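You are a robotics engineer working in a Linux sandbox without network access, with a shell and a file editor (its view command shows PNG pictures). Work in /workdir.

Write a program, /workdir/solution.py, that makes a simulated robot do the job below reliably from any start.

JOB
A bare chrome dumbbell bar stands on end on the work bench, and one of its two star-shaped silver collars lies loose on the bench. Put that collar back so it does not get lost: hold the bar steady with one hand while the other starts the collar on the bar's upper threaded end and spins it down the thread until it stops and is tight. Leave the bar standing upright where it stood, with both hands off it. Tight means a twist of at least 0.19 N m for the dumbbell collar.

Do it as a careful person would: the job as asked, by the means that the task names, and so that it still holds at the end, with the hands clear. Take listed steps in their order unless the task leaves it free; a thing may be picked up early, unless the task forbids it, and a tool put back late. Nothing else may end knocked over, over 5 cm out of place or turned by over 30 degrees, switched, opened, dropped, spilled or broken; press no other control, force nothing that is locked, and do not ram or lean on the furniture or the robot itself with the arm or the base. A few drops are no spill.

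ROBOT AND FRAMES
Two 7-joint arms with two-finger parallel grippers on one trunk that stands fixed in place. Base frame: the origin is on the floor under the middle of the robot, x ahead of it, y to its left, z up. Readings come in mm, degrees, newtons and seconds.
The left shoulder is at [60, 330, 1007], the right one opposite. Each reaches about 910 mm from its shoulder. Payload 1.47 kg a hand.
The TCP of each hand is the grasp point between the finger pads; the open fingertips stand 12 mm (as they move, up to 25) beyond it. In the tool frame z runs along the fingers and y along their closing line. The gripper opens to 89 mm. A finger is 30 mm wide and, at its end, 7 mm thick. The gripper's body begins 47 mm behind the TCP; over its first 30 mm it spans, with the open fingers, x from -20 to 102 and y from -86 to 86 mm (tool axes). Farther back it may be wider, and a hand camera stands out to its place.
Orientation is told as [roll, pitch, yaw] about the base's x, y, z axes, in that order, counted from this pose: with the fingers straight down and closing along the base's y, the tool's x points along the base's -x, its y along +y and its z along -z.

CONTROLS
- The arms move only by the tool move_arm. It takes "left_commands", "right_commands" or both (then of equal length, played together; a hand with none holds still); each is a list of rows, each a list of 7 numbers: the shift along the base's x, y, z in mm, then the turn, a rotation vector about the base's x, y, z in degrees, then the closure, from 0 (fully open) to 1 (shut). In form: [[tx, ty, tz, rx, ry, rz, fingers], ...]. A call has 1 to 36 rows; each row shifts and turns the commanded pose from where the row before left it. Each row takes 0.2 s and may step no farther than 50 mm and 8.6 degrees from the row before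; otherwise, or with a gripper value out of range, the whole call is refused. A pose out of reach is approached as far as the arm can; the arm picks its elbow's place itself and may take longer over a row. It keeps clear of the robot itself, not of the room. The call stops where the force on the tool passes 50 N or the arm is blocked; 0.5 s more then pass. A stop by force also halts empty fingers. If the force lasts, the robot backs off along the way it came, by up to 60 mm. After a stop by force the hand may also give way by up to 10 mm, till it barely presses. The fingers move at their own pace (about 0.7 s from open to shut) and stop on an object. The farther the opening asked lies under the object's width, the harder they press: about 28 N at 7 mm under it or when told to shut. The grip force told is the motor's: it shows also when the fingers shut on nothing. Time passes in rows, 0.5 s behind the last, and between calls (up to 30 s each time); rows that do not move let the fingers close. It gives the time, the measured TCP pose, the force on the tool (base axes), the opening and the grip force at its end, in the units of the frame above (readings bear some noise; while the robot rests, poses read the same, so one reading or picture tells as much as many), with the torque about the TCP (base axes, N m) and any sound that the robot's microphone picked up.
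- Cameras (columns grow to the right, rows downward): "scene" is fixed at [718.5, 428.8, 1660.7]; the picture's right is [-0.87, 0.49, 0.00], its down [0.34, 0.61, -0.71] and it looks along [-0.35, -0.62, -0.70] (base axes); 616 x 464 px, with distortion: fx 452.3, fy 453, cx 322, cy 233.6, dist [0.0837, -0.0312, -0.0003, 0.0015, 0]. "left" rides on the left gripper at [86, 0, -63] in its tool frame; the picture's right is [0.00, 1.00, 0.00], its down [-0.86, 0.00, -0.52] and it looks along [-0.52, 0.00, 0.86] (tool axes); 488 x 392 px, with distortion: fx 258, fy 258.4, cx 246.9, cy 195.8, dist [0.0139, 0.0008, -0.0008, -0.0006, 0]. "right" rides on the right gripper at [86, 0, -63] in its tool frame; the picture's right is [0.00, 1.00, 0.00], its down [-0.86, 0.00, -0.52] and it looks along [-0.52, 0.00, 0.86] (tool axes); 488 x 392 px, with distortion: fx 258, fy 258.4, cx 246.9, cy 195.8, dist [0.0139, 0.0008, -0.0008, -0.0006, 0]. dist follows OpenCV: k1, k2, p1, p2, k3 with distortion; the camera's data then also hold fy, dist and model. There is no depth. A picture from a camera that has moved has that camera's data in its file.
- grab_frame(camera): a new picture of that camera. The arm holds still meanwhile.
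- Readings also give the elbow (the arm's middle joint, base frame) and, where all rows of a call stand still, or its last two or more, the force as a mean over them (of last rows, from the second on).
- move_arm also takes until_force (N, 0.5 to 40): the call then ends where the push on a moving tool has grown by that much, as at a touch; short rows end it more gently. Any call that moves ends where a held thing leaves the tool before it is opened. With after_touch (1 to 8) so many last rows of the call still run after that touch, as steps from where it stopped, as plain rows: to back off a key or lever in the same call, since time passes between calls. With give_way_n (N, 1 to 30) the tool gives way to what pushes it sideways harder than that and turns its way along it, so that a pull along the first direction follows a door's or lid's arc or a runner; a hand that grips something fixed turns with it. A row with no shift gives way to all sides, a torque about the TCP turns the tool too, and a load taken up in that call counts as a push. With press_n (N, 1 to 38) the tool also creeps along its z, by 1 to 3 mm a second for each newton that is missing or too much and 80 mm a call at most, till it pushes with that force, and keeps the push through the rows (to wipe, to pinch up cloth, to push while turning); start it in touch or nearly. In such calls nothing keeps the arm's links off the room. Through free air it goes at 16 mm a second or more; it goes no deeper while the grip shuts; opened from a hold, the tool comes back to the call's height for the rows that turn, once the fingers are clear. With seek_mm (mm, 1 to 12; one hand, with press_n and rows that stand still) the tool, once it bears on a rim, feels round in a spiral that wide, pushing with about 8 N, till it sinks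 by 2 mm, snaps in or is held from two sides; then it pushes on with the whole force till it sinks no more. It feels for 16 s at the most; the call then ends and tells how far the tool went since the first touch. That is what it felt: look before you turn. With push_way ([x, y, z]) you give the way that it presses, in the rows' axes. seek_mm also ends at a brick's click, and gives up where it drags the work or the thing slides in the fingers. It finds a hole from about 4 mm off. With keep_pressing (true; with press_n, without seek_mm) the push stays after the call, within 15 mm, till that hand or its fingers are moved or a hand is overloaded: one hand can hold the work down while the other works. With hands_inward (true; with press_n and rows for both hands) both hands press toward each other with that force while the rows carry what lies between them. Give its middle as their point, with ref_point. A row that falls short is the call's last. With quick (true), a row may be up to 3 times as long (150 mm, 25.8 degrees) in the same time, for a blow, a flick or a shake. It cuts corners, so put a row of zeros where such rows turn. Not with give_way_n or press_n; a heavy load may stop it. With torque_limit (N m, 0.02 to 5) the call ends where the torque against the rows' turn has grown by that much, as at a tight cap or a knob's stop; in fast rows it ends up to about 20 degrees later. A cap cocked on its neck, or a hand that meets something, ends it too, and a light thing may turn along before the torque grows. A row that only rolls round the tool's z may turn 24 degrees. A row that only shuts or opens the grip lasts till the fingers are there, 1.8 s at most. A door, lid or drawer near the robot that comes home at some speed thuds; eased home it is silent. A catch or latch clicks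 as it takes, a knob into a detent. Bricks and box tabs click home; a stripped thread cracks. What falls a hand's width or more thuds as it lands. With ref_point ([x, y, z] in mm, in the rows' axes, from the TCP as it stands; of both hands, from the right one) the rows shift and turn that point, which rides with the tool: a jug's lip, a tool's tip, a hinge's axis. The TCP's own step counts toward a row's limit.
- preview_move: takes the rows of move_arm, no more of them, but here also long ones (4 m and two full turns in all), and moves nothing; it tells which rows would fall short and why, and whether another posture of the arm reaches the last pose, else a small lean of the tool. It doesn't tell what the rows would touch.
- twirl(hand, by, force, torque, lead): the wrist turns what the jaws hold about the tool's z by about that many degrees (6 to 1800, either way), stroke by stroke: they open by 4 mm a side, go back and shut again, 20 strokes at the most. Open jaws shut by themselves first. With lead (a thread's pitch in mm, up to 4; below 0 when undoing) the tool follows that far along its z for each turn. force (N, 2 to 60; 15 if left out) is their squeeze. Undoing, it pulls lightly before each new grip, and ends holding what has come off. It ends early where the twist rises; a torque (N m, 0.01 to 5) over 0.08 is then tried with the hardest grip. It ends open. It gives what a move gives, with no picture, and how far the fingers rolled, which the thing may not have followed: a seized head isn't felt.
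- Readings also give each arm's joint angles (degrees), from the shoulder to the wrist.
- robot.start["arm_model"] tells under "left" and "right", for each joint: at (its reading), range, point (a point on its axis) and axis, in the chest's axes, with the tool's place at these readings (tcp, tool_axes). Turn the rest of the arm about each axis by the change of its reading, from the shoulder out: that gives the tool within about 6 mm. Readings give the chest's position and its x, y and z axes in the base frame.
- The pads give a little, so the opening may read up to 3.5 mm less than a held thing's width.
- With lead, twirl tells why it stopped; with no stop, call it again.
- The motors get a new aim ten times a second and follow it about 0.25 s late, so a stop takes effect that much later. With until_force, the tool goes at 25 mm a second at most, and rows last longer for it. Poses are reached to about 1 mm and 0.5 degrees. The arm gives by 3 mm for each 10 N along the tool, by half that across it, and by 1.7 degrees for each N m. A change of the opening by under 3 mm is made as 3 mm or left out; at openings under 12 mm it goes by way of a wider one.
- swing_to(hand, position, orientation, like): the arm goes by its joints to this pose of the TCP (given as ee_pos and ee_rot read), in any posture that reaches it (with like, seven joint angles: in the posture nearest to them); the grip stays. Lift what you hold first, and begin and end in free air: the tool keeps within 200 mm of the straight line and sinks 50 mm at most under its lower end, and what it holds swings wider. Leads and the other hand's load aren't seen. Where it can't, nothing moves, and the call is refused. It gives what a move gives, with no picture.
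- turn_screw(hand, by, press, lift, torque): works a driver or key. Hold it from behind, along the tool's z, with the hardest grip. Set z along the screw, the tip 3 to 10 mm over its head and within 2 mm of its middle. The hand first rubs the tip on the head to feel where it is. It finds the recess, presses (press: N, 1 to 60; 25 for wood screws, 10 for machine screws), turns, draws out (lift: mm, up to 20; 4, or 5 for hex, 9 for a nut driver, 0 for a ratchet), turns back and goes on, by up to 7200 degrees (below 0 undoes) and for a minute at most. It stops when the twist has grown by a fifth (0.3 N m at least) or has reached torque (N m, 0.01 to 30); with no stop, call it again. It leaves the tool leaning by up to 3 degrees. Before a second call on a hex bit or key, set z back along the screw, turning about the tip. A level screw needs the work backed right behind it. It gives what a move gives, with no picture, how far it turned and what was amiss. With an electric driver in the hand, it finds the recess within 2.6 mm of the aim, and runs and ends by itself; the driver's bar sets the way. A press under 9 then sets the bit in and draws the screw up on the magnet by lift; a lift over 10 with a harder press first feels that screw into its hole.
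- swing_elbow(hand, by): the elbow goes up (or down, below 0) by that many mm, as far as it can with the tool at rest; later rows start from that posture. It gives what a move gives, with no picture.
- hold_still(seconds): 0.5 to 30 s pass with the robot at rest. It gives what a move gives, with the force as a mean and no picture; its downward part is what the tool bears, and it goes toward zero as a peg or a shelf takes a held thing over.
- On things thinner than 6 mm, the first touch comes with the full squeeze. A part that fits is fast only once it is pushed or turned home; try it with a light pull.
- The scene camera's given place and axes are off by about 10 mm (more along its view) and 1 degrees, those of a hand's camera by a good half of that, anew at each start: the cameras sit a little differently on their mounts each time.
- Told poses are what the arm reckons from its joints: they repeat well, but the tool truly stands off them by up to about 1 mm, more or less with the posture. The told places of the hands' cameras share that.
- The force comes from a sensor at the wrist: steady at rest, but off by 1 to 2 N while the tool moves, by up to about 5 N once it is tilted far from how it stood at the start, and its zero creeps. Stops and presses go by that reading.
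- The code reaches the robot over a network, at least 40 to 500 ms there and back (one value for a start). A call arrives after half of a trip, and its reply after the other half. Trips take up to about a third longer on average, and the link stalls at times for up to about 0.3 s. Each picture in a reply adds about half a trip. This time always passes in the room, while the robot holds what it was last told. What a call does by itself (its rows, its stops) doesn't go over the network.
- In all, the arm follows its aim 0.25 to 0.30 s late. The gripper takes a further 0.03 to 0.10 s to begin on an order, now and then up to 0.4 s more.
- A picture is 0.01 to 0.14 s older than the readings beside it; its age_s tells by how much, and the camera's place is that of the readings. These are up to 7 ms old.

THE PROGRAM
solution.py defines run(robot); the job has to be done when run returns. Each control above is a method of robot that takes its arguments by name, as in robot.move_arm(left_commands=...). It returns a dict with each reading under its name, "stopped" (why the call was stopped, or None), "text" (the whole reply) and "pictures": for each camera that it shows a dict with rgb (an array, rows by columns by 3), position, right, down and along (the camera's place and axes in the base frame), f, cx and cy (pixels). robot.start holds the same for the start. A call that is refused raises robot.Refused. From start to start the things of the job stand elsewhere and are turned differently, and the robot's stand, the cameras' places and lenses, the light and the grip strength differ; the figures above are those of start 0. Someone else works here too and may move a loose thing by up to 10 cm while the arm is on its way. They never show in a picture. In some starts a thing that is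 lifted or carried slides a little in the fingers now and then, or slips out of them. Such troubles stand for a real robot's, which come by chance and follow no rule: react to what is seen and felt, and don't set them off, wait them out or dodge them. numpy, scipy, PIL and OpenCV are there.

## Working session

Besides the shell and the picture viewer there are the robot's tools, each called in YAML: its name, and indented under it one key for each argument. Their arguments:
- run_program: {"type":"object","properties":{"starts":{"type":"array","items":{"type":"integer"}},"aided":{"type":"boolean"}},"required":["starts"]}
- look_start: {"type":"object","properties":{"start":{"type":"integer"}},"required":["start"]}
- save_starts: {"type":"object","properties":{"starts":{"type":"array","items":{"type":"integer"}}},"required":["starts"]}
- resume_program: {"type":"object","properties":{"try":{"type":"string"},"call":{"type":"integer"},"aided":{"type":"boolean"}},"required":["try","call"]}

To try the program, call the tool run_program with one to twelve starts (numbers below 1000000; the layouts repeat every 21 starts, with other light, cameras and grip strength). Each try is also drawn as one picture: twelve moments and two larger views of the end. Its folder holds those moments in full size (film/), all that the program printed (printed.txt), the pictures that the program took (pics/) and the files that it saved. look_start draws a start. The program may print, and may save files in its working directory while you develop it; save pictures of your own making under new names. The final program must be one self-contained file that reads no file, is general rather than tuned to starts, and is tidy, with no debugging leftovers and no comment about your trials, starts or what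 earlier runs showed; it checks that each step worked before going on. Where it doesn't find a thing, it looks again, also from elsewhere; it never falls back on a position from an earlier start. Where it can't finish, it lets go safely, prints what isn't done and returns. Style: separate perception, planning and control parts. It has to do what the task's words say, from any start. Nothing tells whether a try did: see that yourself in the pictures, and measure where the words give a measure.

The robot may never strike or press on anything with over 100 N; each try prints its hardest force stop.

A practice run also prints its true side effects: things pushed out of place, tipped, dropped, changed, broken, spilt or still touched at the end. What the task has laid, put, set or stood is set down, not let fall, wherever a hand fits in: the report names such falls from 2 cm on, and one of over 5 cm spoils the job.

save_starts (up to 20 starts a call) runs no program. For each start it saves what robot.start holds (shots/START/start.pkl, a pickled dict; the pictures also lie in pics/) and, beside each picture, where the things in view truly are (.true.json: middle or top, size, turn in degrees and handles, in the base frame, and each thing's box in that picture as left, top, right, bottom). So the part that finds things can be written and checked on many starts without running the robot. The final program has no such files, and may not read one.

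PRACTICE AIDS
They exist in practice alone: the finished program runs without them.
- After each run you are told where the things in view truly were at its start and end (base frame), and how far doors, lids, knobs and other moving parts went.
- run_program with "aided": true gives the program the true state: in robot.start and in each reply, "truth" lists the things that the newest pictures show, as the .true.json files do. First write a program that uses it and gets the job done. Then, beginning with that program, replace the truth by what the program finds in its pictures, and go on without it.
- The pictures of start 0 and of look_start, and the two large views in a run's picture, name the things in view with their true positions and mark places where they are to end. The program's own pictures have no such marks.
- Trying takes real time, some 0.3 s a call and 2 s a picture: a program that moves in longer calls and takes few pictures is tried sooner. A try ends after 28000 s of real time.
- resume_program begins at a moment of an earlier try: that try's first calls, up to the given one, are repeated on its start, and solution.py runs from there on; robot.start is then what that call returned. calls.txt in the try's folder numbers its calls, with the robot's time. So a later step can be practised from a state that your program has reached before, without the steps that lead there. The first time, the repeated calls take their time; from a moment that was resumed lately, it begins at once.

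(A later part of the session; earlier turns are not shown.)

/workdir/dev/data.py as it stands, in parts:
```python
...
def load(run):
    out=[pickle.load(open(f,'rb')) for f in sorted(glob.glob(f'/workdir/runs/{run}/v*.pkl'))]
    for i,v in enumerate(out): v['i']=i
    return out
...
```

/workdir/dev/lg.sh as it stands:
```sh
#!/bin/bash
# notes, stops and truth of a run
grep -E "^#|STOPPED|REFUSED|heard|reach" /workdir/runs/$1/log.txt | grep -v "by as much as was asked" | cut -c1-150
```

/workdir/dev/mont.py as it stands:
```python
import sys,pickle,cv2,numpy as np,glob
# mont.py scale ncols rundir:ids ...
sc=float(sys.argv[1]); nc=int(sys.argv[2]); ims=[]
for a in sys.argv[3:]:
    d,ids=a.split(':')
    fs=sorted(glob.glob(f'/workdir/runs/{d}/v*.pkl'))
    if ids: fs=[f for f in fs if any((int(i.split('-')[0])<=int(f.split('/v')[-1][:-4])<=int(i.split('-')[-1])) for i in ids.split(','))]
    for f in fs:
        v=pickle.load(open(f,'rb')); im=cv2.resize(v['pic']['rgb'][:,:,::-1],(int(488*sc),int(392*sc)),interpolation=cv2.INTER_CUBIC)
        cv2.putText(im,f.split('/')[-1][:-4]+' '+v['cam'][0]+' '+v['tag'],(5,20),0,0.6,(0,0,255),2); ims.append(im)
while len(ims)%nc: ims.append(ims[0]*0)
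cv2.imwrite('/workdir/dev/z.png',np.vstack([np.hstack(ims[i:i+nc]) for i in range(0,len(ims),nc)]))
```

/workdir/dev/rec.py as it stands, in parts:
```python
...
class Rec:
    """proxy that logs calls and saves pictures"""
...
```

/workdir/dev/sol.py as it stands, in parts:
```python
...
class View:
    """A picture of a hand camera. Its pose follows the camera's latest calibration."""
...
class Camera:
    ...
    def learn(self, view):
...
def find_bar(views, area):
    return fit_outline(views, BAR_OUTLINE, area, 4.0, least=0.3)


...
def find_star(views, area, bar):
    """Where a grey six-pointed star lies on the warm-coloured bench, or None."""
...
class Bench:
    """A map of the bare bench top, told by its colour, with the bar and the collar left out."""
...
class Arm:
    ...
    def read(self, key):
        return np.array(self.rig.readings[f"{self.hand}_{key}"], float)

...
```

```bash
cd /workdir; grep -n -B7 -A6 "STOPPED" runs/019_start2/log.txt | cut -c1-230; grep -n "grab" runs/019_start2/log.txt | tr '\n' ';' | cut -c1-1500; tail -30 runs/019_start2/printed.txt; ls runs/019_start2 | head -80 | tr '\n' ' '
```

```text
51-38 move_ 6 {'until_force': 6} t=71.1 l p=[719.9, 50.2, 782.4] F=[-0.4, -0.2, -0.2] T=[0.02, -0.06, 0.0] gap=74.0 g=0.0 q=[15, 62, 15, 55, -16, 61, 6]
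52-39 move_ 1  t=72.0 l p=[720.6, 49.6, 783.9] F=[-0.5, -0.2, 0.0] T=[0.02, -0.08, 0.01] gap=74.0 g=0.0 q=[15, 61, 16, 56, -15, 60, 6]
53-40 move_ 1  t=73.1 l p=[720.2, 49.5, 782.9] F=[-0.8, -0.1, -0.3] T=[0.0, -0.1, 0.0] gap=74.0 g=0.1 q=[15, 62, 15, 55, -15, 61, 6]
54-41 move_ 1  t=75.1 l p=[720.0, 49.7, 783.1] F=[-0.52, -0.2, -0.1] T=[0.02, -0.09, 0.01] gap=59.5 g=25.2 q=[15, 62, 15, 55, -16, 61, 6]
55-42 move_ 2  t=76.3 l p=[720.1, 49.8, 799.4] F=[-0.6, -0.1, -1.4] T=[-0.01, -0.1, 0.01] gap=59.5 g=24.8 q=[15, 60, 15, 54, -15, 62, 6]
56-     truth [('bar', [715.0, -125.0, 940.0], 162.0, 0), ('collar', [720.0, 50.0, 785.0], 0.0, 0)]
57-43 move_ 10  t=78.3 l p=[721.2, 151.7, 802.8] F=[-0.5, -0.4, 1.0] T=[-0.01, -0.06, 0.0] gap=0.0 g=20.4 q=[5, 51, 16, 72, -14, 55, -1]
58:    STOPPED stopped in row 5 (left hand): the held thing left the tool; the commanded pose is now the 
59-     truth [('bar', [715.0, -125.0, 940.0], 162.0, 0), ('collar', [734.0, 140.0, 769.0], -11.0, 0)]
60-44 hold_ 0 {'seconds': 0.5} t=79.6 l p=[721.5, 151.6, 802.8] F=[-0.82, -0.08, 0.48] T=[0.03, -0.07, 0.0] gap=0.0 g=20.4 q=[5, 51, 16, 71, -14, 55, -1]
61-44 hold_ 0 {'seconds': 0.5} t=79.6 r p=[718.3, -122.4, 914.9] F=[0.97, -1.61, 0.51] T=[0.0, 0.01, 0.07] gap=23.2 g=24.6 q=[22, 41, -24, 105, 127, 80, -142]
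62-45 move_ 1  t=81.1 l p=[721.7, 151.6, 802.9] F=[-0.5, -0.07, 0.17] T=[0.01, -0.11, 0.0] gap=74.0 g=0.1 q=[5, 51, 16, 71, -14, 55, -1]
63-     truth [('bar', [715.0, -125.0, 940.0], 162.0, 0), ('collar', [734.0, 139.0, 769.0], -9.0, 0)]
64-46 move_ 1  t=82.9 l p=[721.1, 151.9, 827.3] F=[-0.5, 0.0, 0.1] T=[-0.01, -0.07, -0.01] gap=74.0 g=0.0 q=[5, 49, 16, 71, -13, 58, -1]
--
88-     truth [('bar', [715.0, -125.0, 940.0], 162.0, 0), ('collar', [719.0, 295.0, 785.0], -9.0, 0)]
89-64 hold_ 0 {'seconds': 0.5} t=115.3 l p=[719.3, 295.3, 797.8] F=[-0.66, -0.21, -1.58] T=[0.05, -0.07, 0.0] gap=60.0 g=24.6 q=[-4, 49, 10, 73, -9, 59, 32]
90-64 hold_ 0 {'seconds': 0.5} t=115.3 r p=[718.4, -122.4, 914.9] F=[1.04, -2.05, 0.46] T=[-0.06, 0.04, 0.13] gap=23.2 g=25.5 q=[22, 41, -23, 105, 127, 80, -142]
91-     truth [('bar', [715.0, -125.0, 940.0], 162.0, 0), ('collar', [719.0, 295.0, 784.0], -9.0, 0)]
92-65 move_ 1  t=116.4 l p=[719.3, 295.3, 798.4] F=[-0.6, -0.1, -1.8] T=[0.02, -0.09, 0.0] gap=60.0 g=25.1 q=[-4, 49, 10, 73, -9, 59, 32]
93-     truth [('bar', [715.0, -125.0, 940.0], 162.0, 0), ('collar', [719.0, 295.0, 785.0], -9.0, 0)]
94-66 move_ 20 {'until_force': 3} t=121.0 l p=[719.2, 295.5, 782.4] F=[-0.7, -0.4, -0.2] T=[0.1, -0.09, 0.01] gap=60.0 g=25.4 q=[-4, 50, 10, 74, -9, 57, 32]
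95:    STOPPED stopped in row 20 (left hand): the force on the tool changed by as much as was asked; the 
96-     truth [('bar', [715.0, -126.0, 940.0], 162.0, 0), ('collar', [719.0, 295.0, 769.0], -9.0, 0)]
97-67 move_ 1  t=122.3 l p=[719.2, 295.5, 782.3] F=[-0.74, -0.17, -0.24] T=[0.02, -0.09, 0.0] gap=73.5 g=0.0 q=[-4, 50, 10, 74, -9, 57, 32]
98-68 move_ 1  t=123.5 l p=[719.7, 295.6, 807.9] F=[-0.5, 0.0, -0.1] T=[0.01, -0.07, 0.0] gap=73.5 g=0.1 q=[-4, 48, 10, 73, -9, 60, 32]
99-69 move_ 1  t=124.6 l p=[718.8, 295.3, 807.4] F=[-0.76, -0.21, -0.24] T=[0.04, -0.12, 0.0] gap=88.8 g=0.0 q=[-4, 48, 10, 74, -9, 59, 32]
100-70 move_ 1  t=125.7 l p=[719.2, 295.4, 830.6] F=[-0.3, -0.4, 0.1] T=[0.07, -0.04, 0.0] gap=88.8 g=0.1 q=[-4, 46, 10, 72, -8, 62, 32]
101-71 move_ 13  t=129.2 l p=[618.2, 300.7, 1180.3] F=[-0.9, 0.0, 0.0] T=[-0.02, -0.12, 0.0] gap=88.8 g=0.0 q=[-2, 29, 10, 42, -5, 110, 29]
--
106-# route [array([602.1, 153.9])]
107-74 move_ 1  t=133.9 r p=[718.4, -122.4, 915.0] F=[0.23, -1.02, 0.16] T=[0.02, 0.0, 0.09] gap=30.8 g=0.0 q=[22, 41, -23, 105, 127, 80, -142]
108-     truth [('bar', [716.0, -126.0, 940.0], 162.0, 0), ('collar', [719.0, 295.0, 769.0], -9.0, 0)]
109-75 move_ 8  t=136.4 r p=[718.3, -123.0, 989.3] F=[0.1, -1.1, 0.3] T=[-0.03, 0.02, 0.1] gap=30.8 g=0.1 q=[23, 32, -25, 106, 123, 75, -137]
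110-76 hold_ 0 {'seconds': 0.5} t=137.6 l p=[620.8, 330.3, 1180.0] F=[-0.77, -0.16, -0.47] T=[0.03, -0.12, 0.01] gap=88.8 g=0.0 q=[0, 29, 0, 41, 0, 110, 90]
111-76 hold_ 0 {'seconds': 0.5} t=137.6 r p=[718.4, -123.0, 989.1] F=[0.16, -1.05, 0.35] T=[-0.04, 0.03, 0.08] gap=30.8 g=0.1 q=[23, 32, -25, 106, 123, 75, -137]
112-77 move_ 15 {'until_force': 2.5} t=140.7 r p=[718.6, -122.7, 994.5] F=[0.0, -1.1, -1.0] T=[0.01, 0.03, 0.08] gap=30.8 g=0.1 q=[23, 31, -25, 106, 123, 75, -136]
113:    STOPPED stopped in row 12 (right hand): the force on the tool changed by as much as was asked; the
114-78 move_ 1  t=142.1 r p=[718.7, -122.9, 994.4] F=[0.3, -1.18, -0.14] T=[-0.01, 0.04, 0.05] gap=23.2 g=25.1 q=[23, 31, -25, 106, 123, 75, -136]
115-79 hold_ 0 {'seconds': 0.5} t=143.3 l p=[620.8, 330.3, 1180.0] F=[-0.75, -0.1, -0.41] T=[0.05, -0.13, 0.02] gap=88.8 g=0.0 q=[0, 29, 0, 41, 0, 110, 90]
116-79 hold_ 0 {'seconds': 0.5} t=143.3 r p=[718.7, -122.8, 994.4] F=[0.48, -1.4, 0.18] T=[0.0, 0.03, 0.09] gap=23.2 g=24.8 q=[23, 31, -25, 106, 123, 75, -136]
117-80 move_ 3  t=144.6 r p=[718.6, -122.9, 994.4] F=[0.7, -1.2, -4.5] T=[0.04, -0.05, 0.08] gap=23.2 g=24.8 q=[23, 31, -25, 106, 123, 75, -136]
118-81 hold_ 0 {'seconds': 0.5} t=145.9 l p=[621.0, 330.3, 1179.9] F=[-0.71, -0.16, -0.42] T=[0.03, -0.11, 0.01] gap=88.8 g=0.1 q=[0, 29, 0, 41, 0, 110, 90]
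119-81 hold_ 0 {'seconds': 0.5} t=145.9 r p=[718.7, -122.9, 994.4] F=[0.41, -1.03, -6.25] T=[0.02, -0.01, 0.08] gap=23.2 g=25.2 q=[23, 31, -25, 106, 123, 75, -136]
--
205-135 move_ 6 {'until_force': 6} t=234.6 l p=[718.8, 296.4, 782.1] F=[-0.6, -0.1, -0.3] T=[0.03, -0.09, 0.0] gap=74.0 g=0.1 q=[24, 55, -33, 73, 31, 61, 114]
206-136 move_ 1  t=235.5 l p=[719.8, 296.1, 782.2] F=[-0.7, 0.0, -0.3] T=[0.0, -0.1, 0.0] gap=74.0 g=0.0 q=[24, 55, -33, 73, 31, 61, 115]
207-137 move_ 1  t=236.5 l p=[717.8, 295.3, 782.1] F=[-0.9, 0.0, -0.5] T=[0.0, -0.12, 0.0] gap=74.0 g=0.1 q=[25, 55, -33, 74, 31, 60, 115]
208-138 move_ 1  t=237.4 l p=[719.7, 295.9, 782.3] F=[-0.8, 0.2, -0.2] T=[-0.02, -0.12, 0.01] gap=74.0 g=0.0 q=[24, 55, -33, 73, 31, 61, 115]
209-139 move_ 1  t=239.2 l p=[719.6, 295.9, 782.3] F=[-0.73, 0.16, -0.3] T=[-0.02, -0.14, 0.01] gap=60.0 g=25.1 q=[24, 55, -33, 73, 31, 61, 115]
210-     truth [('bar', [599.0, 147.0, 940.0], -177.0, 0), ('collar', [720.0, 296.0, 769.0], -9.0, 0)]
211-140 move_ 10  t=240.7 l p=[680.5, 298.0, 926.4] F=[-0.9, 0.3, -0.8] T=[-0.03, -0.13, -0.01] gap=0.0 g=17.3 q=[30, 37, -39, 79, 24, 71, 116]
212:    STOPPED stopped in row 4 (left hand): the held thing left the tool; the commanded pose is now the 
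213-     truth [('bar', [599.0, 147.0, 940.0], -177.0, 0), ('collar', [717.0, 312.0, 769.0], -15.0, 0)]
214-141 hold_ 0 {'seconds': 0.5} t=241.9 l p=[680.1, 298.4, 926.5] F=[-0.66, 0.07, -0.38] T=[-0.03, -0.12, -0.01] gap=0.0 g=18.2 q=[30, 37, -39, 80, 24, 71, 116]
215-141 hold_ 0 {'seconds': 0.5} t=241.9 r p=[601.1, 153.5, 915.7] F=[0.9, -1.36, 0.74] T=[0.01, 0.01, -0.01] gap=22.8 g=25.1 q=[38, 42, -11, 98, 127, 70, -144]
216-142 hold_ 0 {'seconds': 0.5} t=243.2 l p=[680.1, 298.4, 926.4] F=[-0.68, 0.03, -0.38] T=[-0.02, -0.1, -0.01] gap=0.0 g=17.4 q=[30, 37, -39, 80, 24, 71, 116]
217-142 hold_ 0 {'seconds': 0.5} t=243.2 r p=[601.1, 153.5, 915.7] F=[0.85, -1.29, 0.74] T=[-0.01, 0.02, -0.01] gap=22.8 g=25.2 q=[38, 42, -11, 98, 127, 70, -144]
218-143 move_ 1  t=244.8 l p=[680.2, 298.4, 926.4] F=[-0.65, 0.07, -0.35] T=[-0.04, -0.11, -0.01] gap=74.0 g=0.2 q=[30, 37, -39, 80, 24, 71, 116]
--
240-161 move_ 1  t=269.3 l p=[716.8, 312.0, 807.0] F=[-0.8, 0.2, -0.1] T=[-0.02, -0.11, 0.0] gap=74.0 g=0.1 q=[17, 50, -23, 74, 20, 61, 30]
241-162 move_ 1  t=270.3 l p=[716.7, 312.2, 806.8] F=[-0.71, 0.1, -0.32] T=[-0.02, -0.1, -0.01] gap=74.0 g=0.1 q=[17, 50, -23, 74, 20, 61, 30]
242-163 move_ 12  t=273.5 l p=[716.6, 312.0, 805.6] F=[-0.7, -0.1, -0.1] T=[0.02, -0.09, 0.0] gap=74.0 g=0.0 q=[27, 54, -39, 74, 35, 64, 113]
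243-164 move_ 6 {'until_force': 6} t=275.4 l p=[717.0, 313.3, 781.4] F=[-0.7, 0.1, -0.3] T=[-0.01, -0.12, 0.0] gap=74.0 g=0.1 q=[26, 56, -38, 74, 36, 61, 112]
244-165 move_ 1  t=276.4 l p=[717.9, 312.7, 782.4] F=[-0.6, -0.1, -0.3] T=[0.02, -0.08, 0.0] gap=74.0 g=0.0 q=[26, 56, -38, 74, 36, 61, 112]
245-166 move_ 1  t=278.3 l p=[717.4, 312.0, 782.8] F=[-0.76, 0.1, -0.11] T=[0.0, -0.1, -0.01] gap=59.5 g=24.5 q=[26, 56, -38, 74, 36, 61, 112]
246-167 move_ 10  t=280.6 l p=[661.1, 313.8, 1000.9] F=[-0.7, 0.0, -0.3] T=[0.01, -0.08, 0.0] gap=0.0 g=20.7 q=[34, 33, -46, 76, 23, 81, 117]
247:    STOPPED stopped in row 6 (left hand): the held thing left the tool; the commanded pose is now the 
248-     ['heard: thud']
249-     truth [('bar', [599.0, 147.0, 940.0], -177.0, 0), ('collar', [676.0, 317.0, 769.0], -13.0, 0)]
250-168 hold_ 0 {'seconds': 0.5} t=281.8 l p=[661.1, 313.8, 1000.7] F=[-0.61, 0.1, -0.28] T=[0.01, -0.07, 0.0] gap=0.0 g=20.1 q=[34, 33, -46, 76, 23, 81, 117]
251-168 hold_ 0 {'seconds': 0.5} t=281.8 r p=[601.2, 153.5, 915.7] F=[0.68, -1.14, -0.02] T=[0.01, 0.04, -0.01] gap=22.8 g=25.3 q=[38, 42, -11, 98, 127, 70, -144]
252-169 hold_ 0 {'seconds': 0.5} t=283.0 l p=[661.1, 313.8, 1000.8] F=[-0.6, 0.08, -0.26] T=[-0.01, -0.09, 0.0] gap=0.0 g=19.5 q=[34, 33, -46, 76, 23, 81, 117]
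253-169 hold_ 0 {'seconds': 0.5} t=283.0 r p=[601.2, 153.5, 915.7] F=[0.7, -1.14, -0.01] T=[-0.02, 0.05, 0.01] gap=22.8 g=25.0 q=[38, 42, -11, 98, 127, 70, -144]
--
279-191 move_ 7 {'until_force': 6} t=315.0 l p=[676.3, 317.6, 782.2] F=[-0.9, -0.2, -0.2] T=[0.04, -0.12, 0.0] gap=74.0 g=0.1 q=[32, 50, -42, 88, 37, 56, 109]
280-192 move_ 1  t=316.0 l p=[676.9, 318.5, 782.3] F=[-0.9, 0.0, -0.2] T=[0.0, -0.12, 0.0] gap=74.0 g=0.1 q=[32, 50, -42, 88, 37, 56, 109]
281-193 move_ 1  t=317.0 l p=[675.7, 317.7, 781.1] F=[-0.9, 0.1, -0.4] T=[-0.02, -0.12, 0.0] gap=74.0 g=0.1 q=[33, 50, -42, 89, 37, 56, 109]
282-194 move_ 1  t=318.0 l p=[675.6, 318.2, 782.2] F=[-0.9, 0.0, -0.1] T=[0.01, -0.12, 0.01] gap=74.0 g=0.0 q=[33, 50, -42, 89, 37, 56, 109]
283-195 move_ 1  t=319.7 l p=[676.0, 318.7, 782.2] F=[-1.05, -0.14, -0.12] T=[0.01, -0.12, 0.0] gap=59.5 g=25.0 q=[32, 50, -42, 88, 37, 56, 109]
284-     truth [('bar', [599.0, 147.0, 940.0], -177.0, 0), ('collar', [677.0, 318.0, 769.0], -13.0, 0)]
285-196 move_ 10  t=321.8 l p=[641.4, 318.8, 1020.8] F=[-0.7, 0.0, -0.1] T=[0.0, -0.1, 0.0] gap=0.0 g=20.3 q=[39, 30, -53, 80, 23, 82, 116]
286:    STOPPED stopped in row 7 (left hand): the held thing left the tool; the commanded pose is now the 
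287-     ['heard: thud']
288-     truth [('bar', [599.0, 147.0, 940.0], -177.0, 0), ('collar', [591.0, 238.0, 769.0], -77.0, 180)]
289-197 hold_ 0 {'seconds': 0.5} t=323.1 l p=[641.3, 318.9, 1021.1] F=[-0.93, -0.07, -0.29] T=[0.01, -0.13, 0.01] gap=0.0 g=19.6 q=[39, 30, -53, 80, 23, 82, 116]
290-197 hold_ 0 {'seconds': 0.5} t=323.1 r p=[601.2, 153.4, 915.7] F=[0.44, -0.91, -0.09] T=[0.04, 0.05, 0.01] gap=22.8 g=24.7 q=[38, 42, -11, 98, 127, 70, -144]
291-     truth [('bar', [599.0, 147.0, 940.0], -177.0, 0), ('collar', [590.0, 238.0, 769.0], -77.0, 180)]
292-198 hold_ 0 {'seconds': 0.5} t=324.3 l p=[641.3, 318.9, 1021.1] F=[-0.9, -0.02, -0.3] T=[0.0, -0.11, 0.01] gap=0.0 g=19.9 q=[39, 30, -53, 80, 23, 82, 116]
--
304-206 move_ 1  t=334.5 r p=[601.1, 153.5, 915.7] F=[0.21, -0.94, -0.21] T=[0.05, -0.02, 0.01] gap=30.8 g=0.0 q=[38, 42, -11, 98, 127, 70, -144]
305-     truth [('bar', [600.0, 144.0, 940.0], -177.0, 1), ('collar', [590.0, 238.0, 769.0], -77.0, 180)]
306-207 move_ 8  t=336.9 r p=[601.0, 153.0, 989.2] F=[-0.1, -0.9, -0.1] T=[0.03, -0.02, -0.01] gap=30.8 g=0.0 q=[39, 34, -12, 99, 123, 65, -138]
307-     truth [('bar', [599.0, 147.0, 940.0], -177.0, 0), ('collar', [590.0, 238.0, 769.0], -77.0, 180)]
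308-208 hold_ 0 {'seconds': 0.5} t=338.1 l p=[619.4, 348.3, 1180.5] F=[-0.91, 0.06, -0.33] T=[-0.01, -0.11, 0.0] gap=88.8 g=0.0 q=[17, 33, -42, 40, 24, 112, 81]
309-208 hold_ 0 {'seconds': 0.5} t=338.1 r p=[601.0, 153.1, 988.9] F=[-0.05, -1.04, -0.2] T=[0.03, -0.02, 0.03] gap=30.8 g=0.0 q=[38, 34, -11, 99, 123, 65, -138]
310-209 move_ 15 {'until_force': 2.5} t=341.1 r p=[601.2, 153.0, 994.4] F=[-0.1, -1.2, -1.3] T=[0.05, 0.0, 0.0] gap=30.8 g=0.1 q=[38, 34, -11, 99, 123, 65, -138]
311:    STOPPED stopped in row 11 (right hand): the force on the tool changed by as much as was asked; the
312-210 move_ 1  t=342.3 r p=[601.3, 152.9, 994.4] F=[-0.13, -1.17, -0.57] T=[0.05, -0.02, -0.01] gap=22.8 g=25.1 q=[38, 34, -11, 99, 123, 65, -138]
313-211 hold_ 0 {'seconds': 0.5} t=343.5 l p=[619.4, 348.3, 1180.5] F=[-0.93, 0.14, -0.3] T=[-0.04, -0.12, 0.02] gap=88.8 g=0.1 q=[17, 33, -42, 40, 24, 112, 81]
314-211 hold_ 0 {'seconds': 0.5} t=343.5 r p=[601.3, 153.0, 994.4] F=[-0.07, -1.29, -0.24] T=[0.03, 0.0, -0.04] gap=22.8 g=24.9 q=[38, 34, -11, 99, 123, 65, -138]
315-212 move_ 3  t=344.9 r p=[601.2, 152.9, 994.4] F=[0.3, -0.8, -4.5] T=[0.1, -0.07, -0.03] gap=22.8 g=25.2 q=[38, 34, -11, 99, 123, 65, -138]
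316-213 hold_ 0 {'seconds': 0.5} t=346.1 l p=[619.6, 348.3, 1180.4] F=[-0.94, 0.15, -0.29] T=[-0.05, -0.11, 0.01] gap=88.8 g=0.0 q=[17, 33, -42, 40, 24, 112, 81]
317-213 hold_ 0 {'seconds': 0.5} t=346.1 r p=[601.3, 152.9, 994.4] F=[-0.01, -0.93, -6.45] T=[0.09, -0.05, 0.0] gap=22.8 g=24.9 q=[38, 34, -11, 99, 123, 65, -138]
--
450-299 move_ 1  t=477.7 r p=[615.5, 72.5, 915.2] F=[-0.41, -1.14, -0.07] T=[0.04, -0.03, -0.02] gap=30.8 g=0.0 q=[31, 38, -12, 105, 122, 75, -145]
451-     truth [('bar', [612.0, 67.0, 940.0], -178.0, 0), ('collar', [590.0, 238.0, 769.0], -77.0, 180)]
452-300 move_ 8  t=480.0 r p=[615.5, 72.8, 989.9] F=[-0.2, -1.1, -0.2] T=[0.05, -0.03, -0.01] gap=30.8 g=0.1 q=[33, 30, -14, 107, 119, 71, -138]
453-     truth [('bar', [613.0, 67.0, 940.0], -178.0, 0), ('collar', [590.0, 238.0, 769.0], -77.0, 180)]
454-301 hold_ 0 {'seconds': 0.5} t=481.2 l p=[600.4, 474.8, 1180.2] F=[-1.3, 0.19, -0.74] T=[-0.06, -0.18, 0.0] gap=74.0 g=0.2 q=[5, 33, -46, 41, 26, 112, 80]
455-301 hold_ 0 {'seconds': 0.5} t=481.2 r p=[615.6, 72.7, 989.4] F=[-0.37, -1.07, -0.23] T=[0.06, -0.03, -0.04] gap=30.8 g=0.0 q=[33, 30, -14, 107, 119, 71, -139]
456-302 move_ 15 {'until_force': 2.5} t=484.3 r p=[615.5, 72.8, 994.1] F=[-0.6, -1.1, -1.3] T=[0.06, -0.01, -0.04] gap=30.5 g=0.0 q=[33, 29, -14, 107, 119, 71, -138]
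457:    STOPPED stopped in row 12 (right hand): the force on the tool changed by as much as was asked; the
458-303 move_ 1  t=485.7 r p=[615.4, 72.8, 994.1] F=[-0.76, -1.2, -0.36] T=[0.1, -0.03, -0.03] gap=22.8 g=25.0 q=[33, 29, -14, 107, 119, 71, -138]
459-304 hold_ 0 {'seconds': 0.5} t=486.9 l p=[600.3, 474.8, 1180.2] F=[-1.3, 0.11, -0.73] T=[0.0, -0.19, 0.0] gap=74.0 g=0.0 q=[5, 33, -46, 41, 26, 112, 80]
460-304 hold_ 0 {'seconds': 0.5} t=486.9 r p=[615.4, 72.8, 994.1] F=[-1.03, -1.11, -0.33] T=[0.06, -0.01, -0.01] gap=22.8 g=24.8 q=[33, 29, -14, 107, 119, 71, -138]
461-305 move_ 3  t=488.3 r p=[615.2, 72.7, 994.1] F=[-0.3, -0.8, -5.2] T=[0.15, -0.11, 0.0] gap=22.8 g=24.6 q=[33, 29, -14, 107, 119, 71, -138]
462-     truth [('bar', [613.0, 66.0, 940.0], -178.0, 0), ('collar', [590.0, 238.0, 769.0], -77.0, 180)]
463-306 hold_ 0 {'seconds': 0.5} t=489.5 l p=[600.5, 474.8, 1180.1] F=[-1.31, 0.05, -0.65] T=[-0.01, -0.19, 0.01] gap=74.0 g=0.0 q=[5, 33, -46, 41, 26, 112, 80]
4:3 grab left v00 ;6:5 grab left v01 ;8:7 grab left v02 ;12:11 grab right v03 ;14:13 grab right v04 ;16:15 grab right v05 ;23:19 grab right v06 ;26:21 grab right v07 ;38:30 grab left v08 ;43:33 grab left v09 ;47:35 grab left v10 ;70:51 grab left v11 ;75:54 grab left v12 ;78:56 grab left v13 ;103:73 grab left v14 ;170:108 grab left v15 ;174:111 grab left v16 ;178:114 grab left v17 ;182:117 grab left v18 ;190:123 grab left v19 ;193:125 grab left v20 ;224:149 grab left v21 ;229:152 grab left v22 ;232:154 grab left v23 ;260:176 grab left v24 ;265:179 grab left v25 ;268:181 grab left v26 ;300:205 grab left v27 ;351:232 grab left v28 ;354:234 grab left v29 ;360:239 grab left v30 ;366:242 grab left v31 ;369:244 grab left v32 ;377:249 grab left v33 ;382:252 grab left v34 ;385:254 grab left v35 ;393:259 grab left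 v36 ;398:262 grab left v37 ;401:264 grab left v38 ;407:269 grab left v39 ;412:272 grab left v40 ;415:274 grab left v41 ;421:279 grab left v42 ;426:282 grab left v43 ;429:284 grab left v44 ;435:289 grab left v45 ;440:292 grab left v46 ;443:294 grab left v47 ;504:326 grab right v48 ;
Not done: screwing the collar on tight (the collar could not be started on the thread).
The bar stands 5 mm from where it stood.
calls.txt film film.png log.txt pics printed.txt solution.py start.pkl v00.pkl v01.pkl v02.pkl v03.pkl v04.pkl v05.pkl v06.pkl v07.pkl v08.pkl v09.pkl v10.pkl v11.pkl v12.pkl v13.pkl v14.pkl v15.pkl v16.pkl v17.pkl v18.pkl v19.pkl v20.pkl v21.pkl v22.pkl v23.pkl v24.pkl v25.pkl v26.pkl v27.pkl v28.pkl v29.pkl v30.pkl v31.pkl v32.pkl v33.pkl v34.pkl v35.pkl v36.pkl v37.pkl v38.pkl v39.pkl v40.pkl v41.pkl v42.pkl v43.pkl v44.pkl v45.pkl v46.pkl v47.pkl v48.pkl 
```

```bash
cd /workdir; for s in 0 3 6 9 19; do echo == $s; dev/lg.sh 019_start$s | grep -E "STOPPED|heard|touch|pull|torque|tip" | cut -c1-110 | tr '\n' '|' ; echo; done; python dev/mont.py 1.0 3 019_start2:25-30
```

```text
== 0
    STOPPED stopped in row 7 (left hand): the held thing left the tool; the commanded pose is now the |# tip [array([594.8, 136.4]), array([594.9, 136.5])]|    STOPPED stopped in row 10 (left hand): the held thing left the tool; the commanded pose is now the|     ['heard: thud']|# touch True [ 594.8  136.8 1140.7]|# pull 10.34|    STOPPED stopped in row 9 (left hand): the torque grew by the amount asked; the commanded pose is n|# torque 0.18|# torque 0.22|# torque 0.22|# torque 0.22|# torque 0.36|
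== 3
# tip [array([602.1, 150.6]), array([602. , 150.6])]|# touch True [ 601.6  150.7 1144.1]|# pull 10.540000000000001|    STOPPED stopped in row 9 (left hand): the torque grew by the amount asked; the commanded pose is n|# torque 0.24|# torque 0.25|# torque 0.25|# torque 0.25|# torque 0.25|# torque 0.25|# torque 0.25|# torque 0.25|# torque 0.25|
== 6
# tip [array([598.4, 135.7]), array([598.4, 135.6])]|# touch True [ 599.   135.6 1141.8]|# pull 10.520000000000001|    STOPPED stopped in row 9 (left hand): the torque grew by the amount asked; the commanded pose is n|# torque 0.24|# torque 0.26|# torque 0.28|# torque 0.28|# torque 0.28|# torque 0.28|# torque 0.28|# torque 0.28|# torque 0.28|
== 9
# tip [array([599. , 146.9]), array([599. , 146.9])]|    STOPPED stopped in row 6 (left hand): the held thing left the tool; the commanded pose is now the |     ['heard: thud']|# touch True [ 598.3  146.6 1140.6]|# pull 10.48|    STOPPED stopped in row 9 (left hand): the torque grew by the amount asked; the commanded pose is n|# torque 0.18|# torque 0.24|# torque 0.29|
== 19
# tip [array([600.4, 143.8]), array([600.3, 143.8])]|# touch True [ 600.4  144.1 1141.3]|# pull 11.07|    STOPPED stopped in row 9 (left hand): the torque grew by the amount asked; the commanded pose is n|# torque 0.19|# torque 0.23|# torque 0.28|# torque 0.28|# torque 0.36|
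```

View /workdir/dev/z.png

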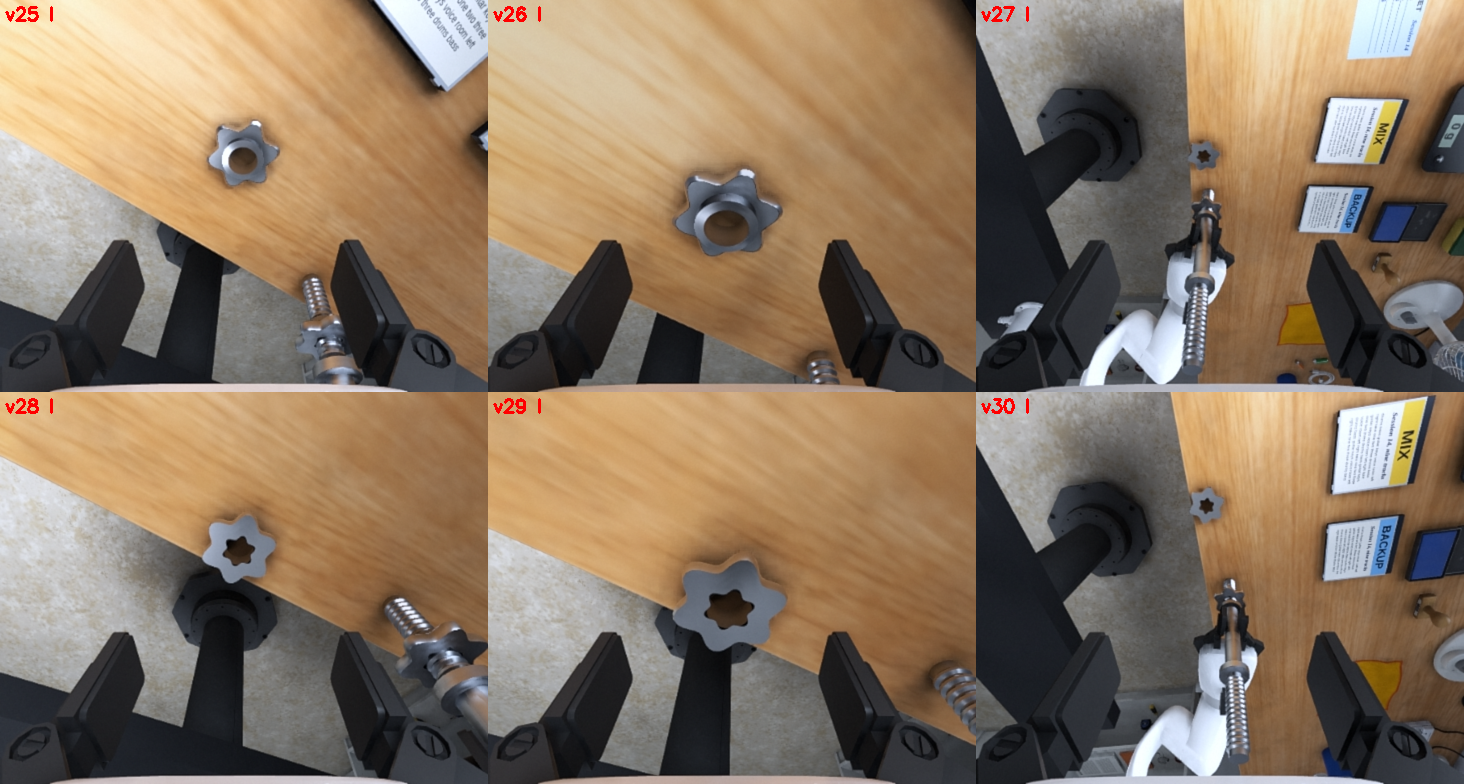

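```bash
cd /workdir; cat dev/t8.py dev/data.py; python - <<'E'
import glob,re
for f in sorted(glob.glob('runs/*/log.txt')):
    L=open(f).read().split('\n')
    for i,l in enumerate(L):
        if 'held thing left' in l and 'STOPPED' in l:
            prev=[x for x in L[:i] if 'truth' in x][-1]
            nxt=[x for x in L[i:] if 'truth' in x][:2]
            c=lambda x: re.findall(r"\('collar', (.*?)\)",x)
            print(f[5:-8],L[i-1][:14],re.findall(r'p=\[.*?\]',L[i-1]),l[15:30],c(prev),'->',[c(x) for x in nxt][-1:])
E
```

```text
import sys,time,pickle,os; sys.path.insert(0,'dev')
import sol; from sol import *; from data import *
def survey(run):
    D=load(run); C={'left':Camera(),'right':Camera()}
    V=[View(d['pic'],C[d['cam']]) for d in D]
    for v in V[:6]: v.camera.learn(v)
    return D,V
if __name__=='__main__':
  ims=[]
  for run in runs(*sys.argv[1:]):
    D,V=survey(run); V=V[:6]
    bar=np.array(D[5]['truth']['bar']['centre'][:2]); c=np.array([d['truth']['collar']['centre'] for d in D if 'collar' in d['truth']][0][:2])
    cells=grid(BENCH_AREA,4.0); fl=[v.flat(cells,0) for v in V]
    tc=norm(cells-c,axis=-1); near=(tc>45)&(tc<120)
    dev=np.ma.stack([f-np.ma.median(f[near]) for f in fl if f[near].count()])
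    a=np.clip(128+np.ma.median(dev,axis=0).filled(1)*200,0,255); b=np.clip(128+dev.max(0).filled(1)*200,0,255)
    B=Bench(V,bar,c)
    ims.append(np.vstack([x[::-1,::-1] for x in(a,b,np.clip(B.distance*2+60*(B.distance>0),0,255))]))
    print(run,[round(float(np.ma.median(f[near])),2) for f in fl], 'floor',np.ma.median(dev[:,:6]), 'row',np.ma.median(dev,axis=0)[58,170::10])
  cv2.imwrite('dev/z.png',np.vstack([np.hstack(ims[i:i+4]) for i in range(0,len(ims),4)]).astype(np.uint8))
import glob,pickle,numpy as np
np.set_printoptions(precision=2,suppress=True,linewidth=200)
def load(run):
    out=[pickle.load(open(f,'rb')) for f in sorted(glob.glob(f'/workdir/runs/{run}/v*.pkl'))]
    for i,v in enumerate(out): v['i']=i
    return out
def runs(*pats): return [d.split('/')[-1] for p in pats for d in sorted(glob.glob(f'/workdir/runs/{p}_start*'))]
016_start0 42 move_ 15  t ['p=[614.0, 76.2, 935.2]'] pped in row 5 ( ['[670.0, 51.0, 798.0], 0.0, 0'] -> [['[664.0, 75.0, 769.0], -6.0, 0']]
017_start2 42 move_ 3  t= ['p=[719.0, 49.6, 814.6]'] pped in row 3 ( ['[720.0, 50.0, 769.0], 0.0, 0'] -> [['[722.0, 53.0, 769.0], -1.0, 0']]
017_start2 59 move_ 15  t ['p=[666.9, 76.2, 910.9]'] pped in row 4 ( ['[722.0, 54.0, 799.0], -1.0, 0'] -> [['[697.0, 67.0, 769.0], -1.0, 0']]
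017_start3 81 move_ 12  t ['p=[505.2, 84.9, 1169.6]'] pped in row 12  ['[575.0, 108.0, 1144.0], -98.0, 1'] -> [['[575.0, 108.0, 1144.0], -98.0, 1']]
017_start6 43 move_ 14  t ['p=[635.1, 113.4, 898.9]'] pped in row 4 ( ['[669.0, 100.0, 798.0], 0.0, 0'] -> [['[661.0, 105.0, 769.0], 5.0, 0']]
017_start6 95 move_ 5  t= ['p=[508.5, 63.5, 1184.6]'] pped in row 4 ( ['[524.0, 6.0, 1146.0], 83.0, 0'] -> [['[525.0, 6.0, 1146.0], 83.0, 0']]
019_start0 42 move_ 11  t ['p=[665.3, 194.0, 802.4]'] pped in row 7 ( ['[670.0, 51.0, 784.0], 0.0, 0'] -> [['[664.0, 176.0, 769.0], 2.0, 0']]
019_start0 142 move_ 10   ['p=[619.5, 310.4, 1158.8]'] pped in row 10  ['[658.0, 310.0, 769.0], 2.0, 0'] -> [['[624.0, 313.0, 769.0], 0.0, 0']]
019_start2 43 move_ 10  t ['p=[721.2, 151.7, 802.8]'] pped in row 5 ( ['[720.0, 50.0, 785.0], 0.0, 0'] -> [['[734.0, 139.0, 769.0], -9.0, 0']]
019_start2 140 move_ 10   ['p=[680.5, 298.0, 926.4]'] pped in row 4 ( ['[720.0, 296.0, 769.0], -9.0, 0'] -> [['[676.0, 317.0, 769.0], -13.0, 0']]
019_start2 167 move_ 10   ['p=[661.1, 313.8, 1000.9]'] pped in row 6 ( ['[717.0, 312.0, 769.0], -15.0, 0'] -> [['[677.0, 318.0, 769.0], -13.0, 0']]
019_start2 196 move_ 10   ['p=[641.4, 318.8, 1020.8]'] pped in row 7 ( ['[677.0, 318.0, 769.0], -13.0, 0'] -> [['[590.0, 238.0, 769.0], -77.0, 180']]
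019_start9 121 move_ 10   ['p=[666.7, 287.3, 982.5]'] pped in row 6 ( ['[720.0, 283.0, 769.0], 0.0, 0'] -> [['[689.0, 285.0, 769.0], -2.0, 0']]
```

```bash
cd /workdir; sed -n '200,206p' runs/019_start2/calls.txt | cut -c1-150
cat > dev/res.py <<'E'
"""rebuild a Job from a saved run, for resume_program"""
import pickle, numpy as np, sol
from data import load
def make_job(rb, run, upto, home, holding=True):
    st=pickle.load(open(f'/workdir/runs/{run}/start.pkl','rb'))
    rb.start=dict(rb.start); rb.start['arm_model']=st['arm_model']; rb.start.setdefault('chest position',st['chest position'])
    job=sol.Job(rb); D=load(run)[:upto]
    C={'left':job.fitter.arm.camera,'right':job.holder.arm.camera}
    V=[sol.View(d['pic'],C[d['cam']]) for d in D]
    for v in V[:10]: v.camera.learn(v)
    bar=sol.find_bar(V[:6],sol.BENCH_AREA); job.collar=sol.find_star(V[:6],sol.BENCH_AREA,bar)
    job.bench=sol.Bench(V[:6],bar,job.collar); job.holder.home=np.array(home,float); job.holder.arm.closure=1.0
    return job
E
cat > solution.py <<'E'
import sys
sys.path.insert(0,'/workdir/dev')
import importlib, sol, numpy as np
from rec import Rec
from res import make_job
def run(robot):
    rb=Rec(robot)
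    sol.DEBUG=lambda *a: print('#',*a,file=rb.log,flush=True)
    job=make_job(rb,'019_start2',27,(718.1,-122.4))
    sol.find_hub=lambda v,n:n
    job.collar=np.array([590.,238.])
    job.fitter.arm.unfold=lambda *a,**k:None
    job.take_bar=lambda:None
    sol.Job=lambda r:job
    sol.run(rb)
E
```

```text
200 327.0 s move_arm
201 328.2 s move_arm
202 329.2 s move_arm
203 331.0 s move_arm
204 332.8 s move_arm
205 333.1 s grab_frame
206 334.5 s move_arm
```

resume_program:
  try: "019_start2"
  call: 204
  aided: true

```text
start 2: the program ran to its end; ended at 1530 s after 697 calls; force stops 0; side effects: dumbbell low was pushed out of place; dumbbell low is still touched; picture: runs/020_start2/film.png
truly, at the start (base frame, mm): lower dumbbell middle [716.0, -126.0, 940.0], turned 161.0 degrees
truly, at the end (base frame, mm): lower dumbbell middle [640.0, -270.0, 938.0], turned 157.0 degrees; dumbbell collar middle [626.0, -293.0, 1044.0], turned -53.0 degrees; dumbbell collar middle [653.0, -247.0, 831.0], turned 157.0 degrees; duster middle [944.0, -335.0, 761.0], its own corners [[833.0, -455.0, 761.0], [1049.0, -449.0, 763.0], [1046.0, -231.0, 764.0], [831.0, -235.0, 762.0]], 100% lying open
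truly, parts that move: backup disc case lid turns from 0 (shut) to 170 (open) degrees: -0 at the start, -0 to -0 on the way, -0 at the end; mix disc case lid turns from 0 (shut) to 170 (open) degrees: -0 at the start, -0 to -0 on the way, -0 at the end; kitchen scale tare button slides from 0 (shut) to 2 (open) mm: -0 at the start, -0 to -0 on the way, -0 at the end
The collar went 78 mm down the thread and holds against 0.27 N m.
Not done: bringing the bar back (the bar is not between the fingers).
Not done: leaving the bar upright in its place (the bar is not seen standing where it stood).
```

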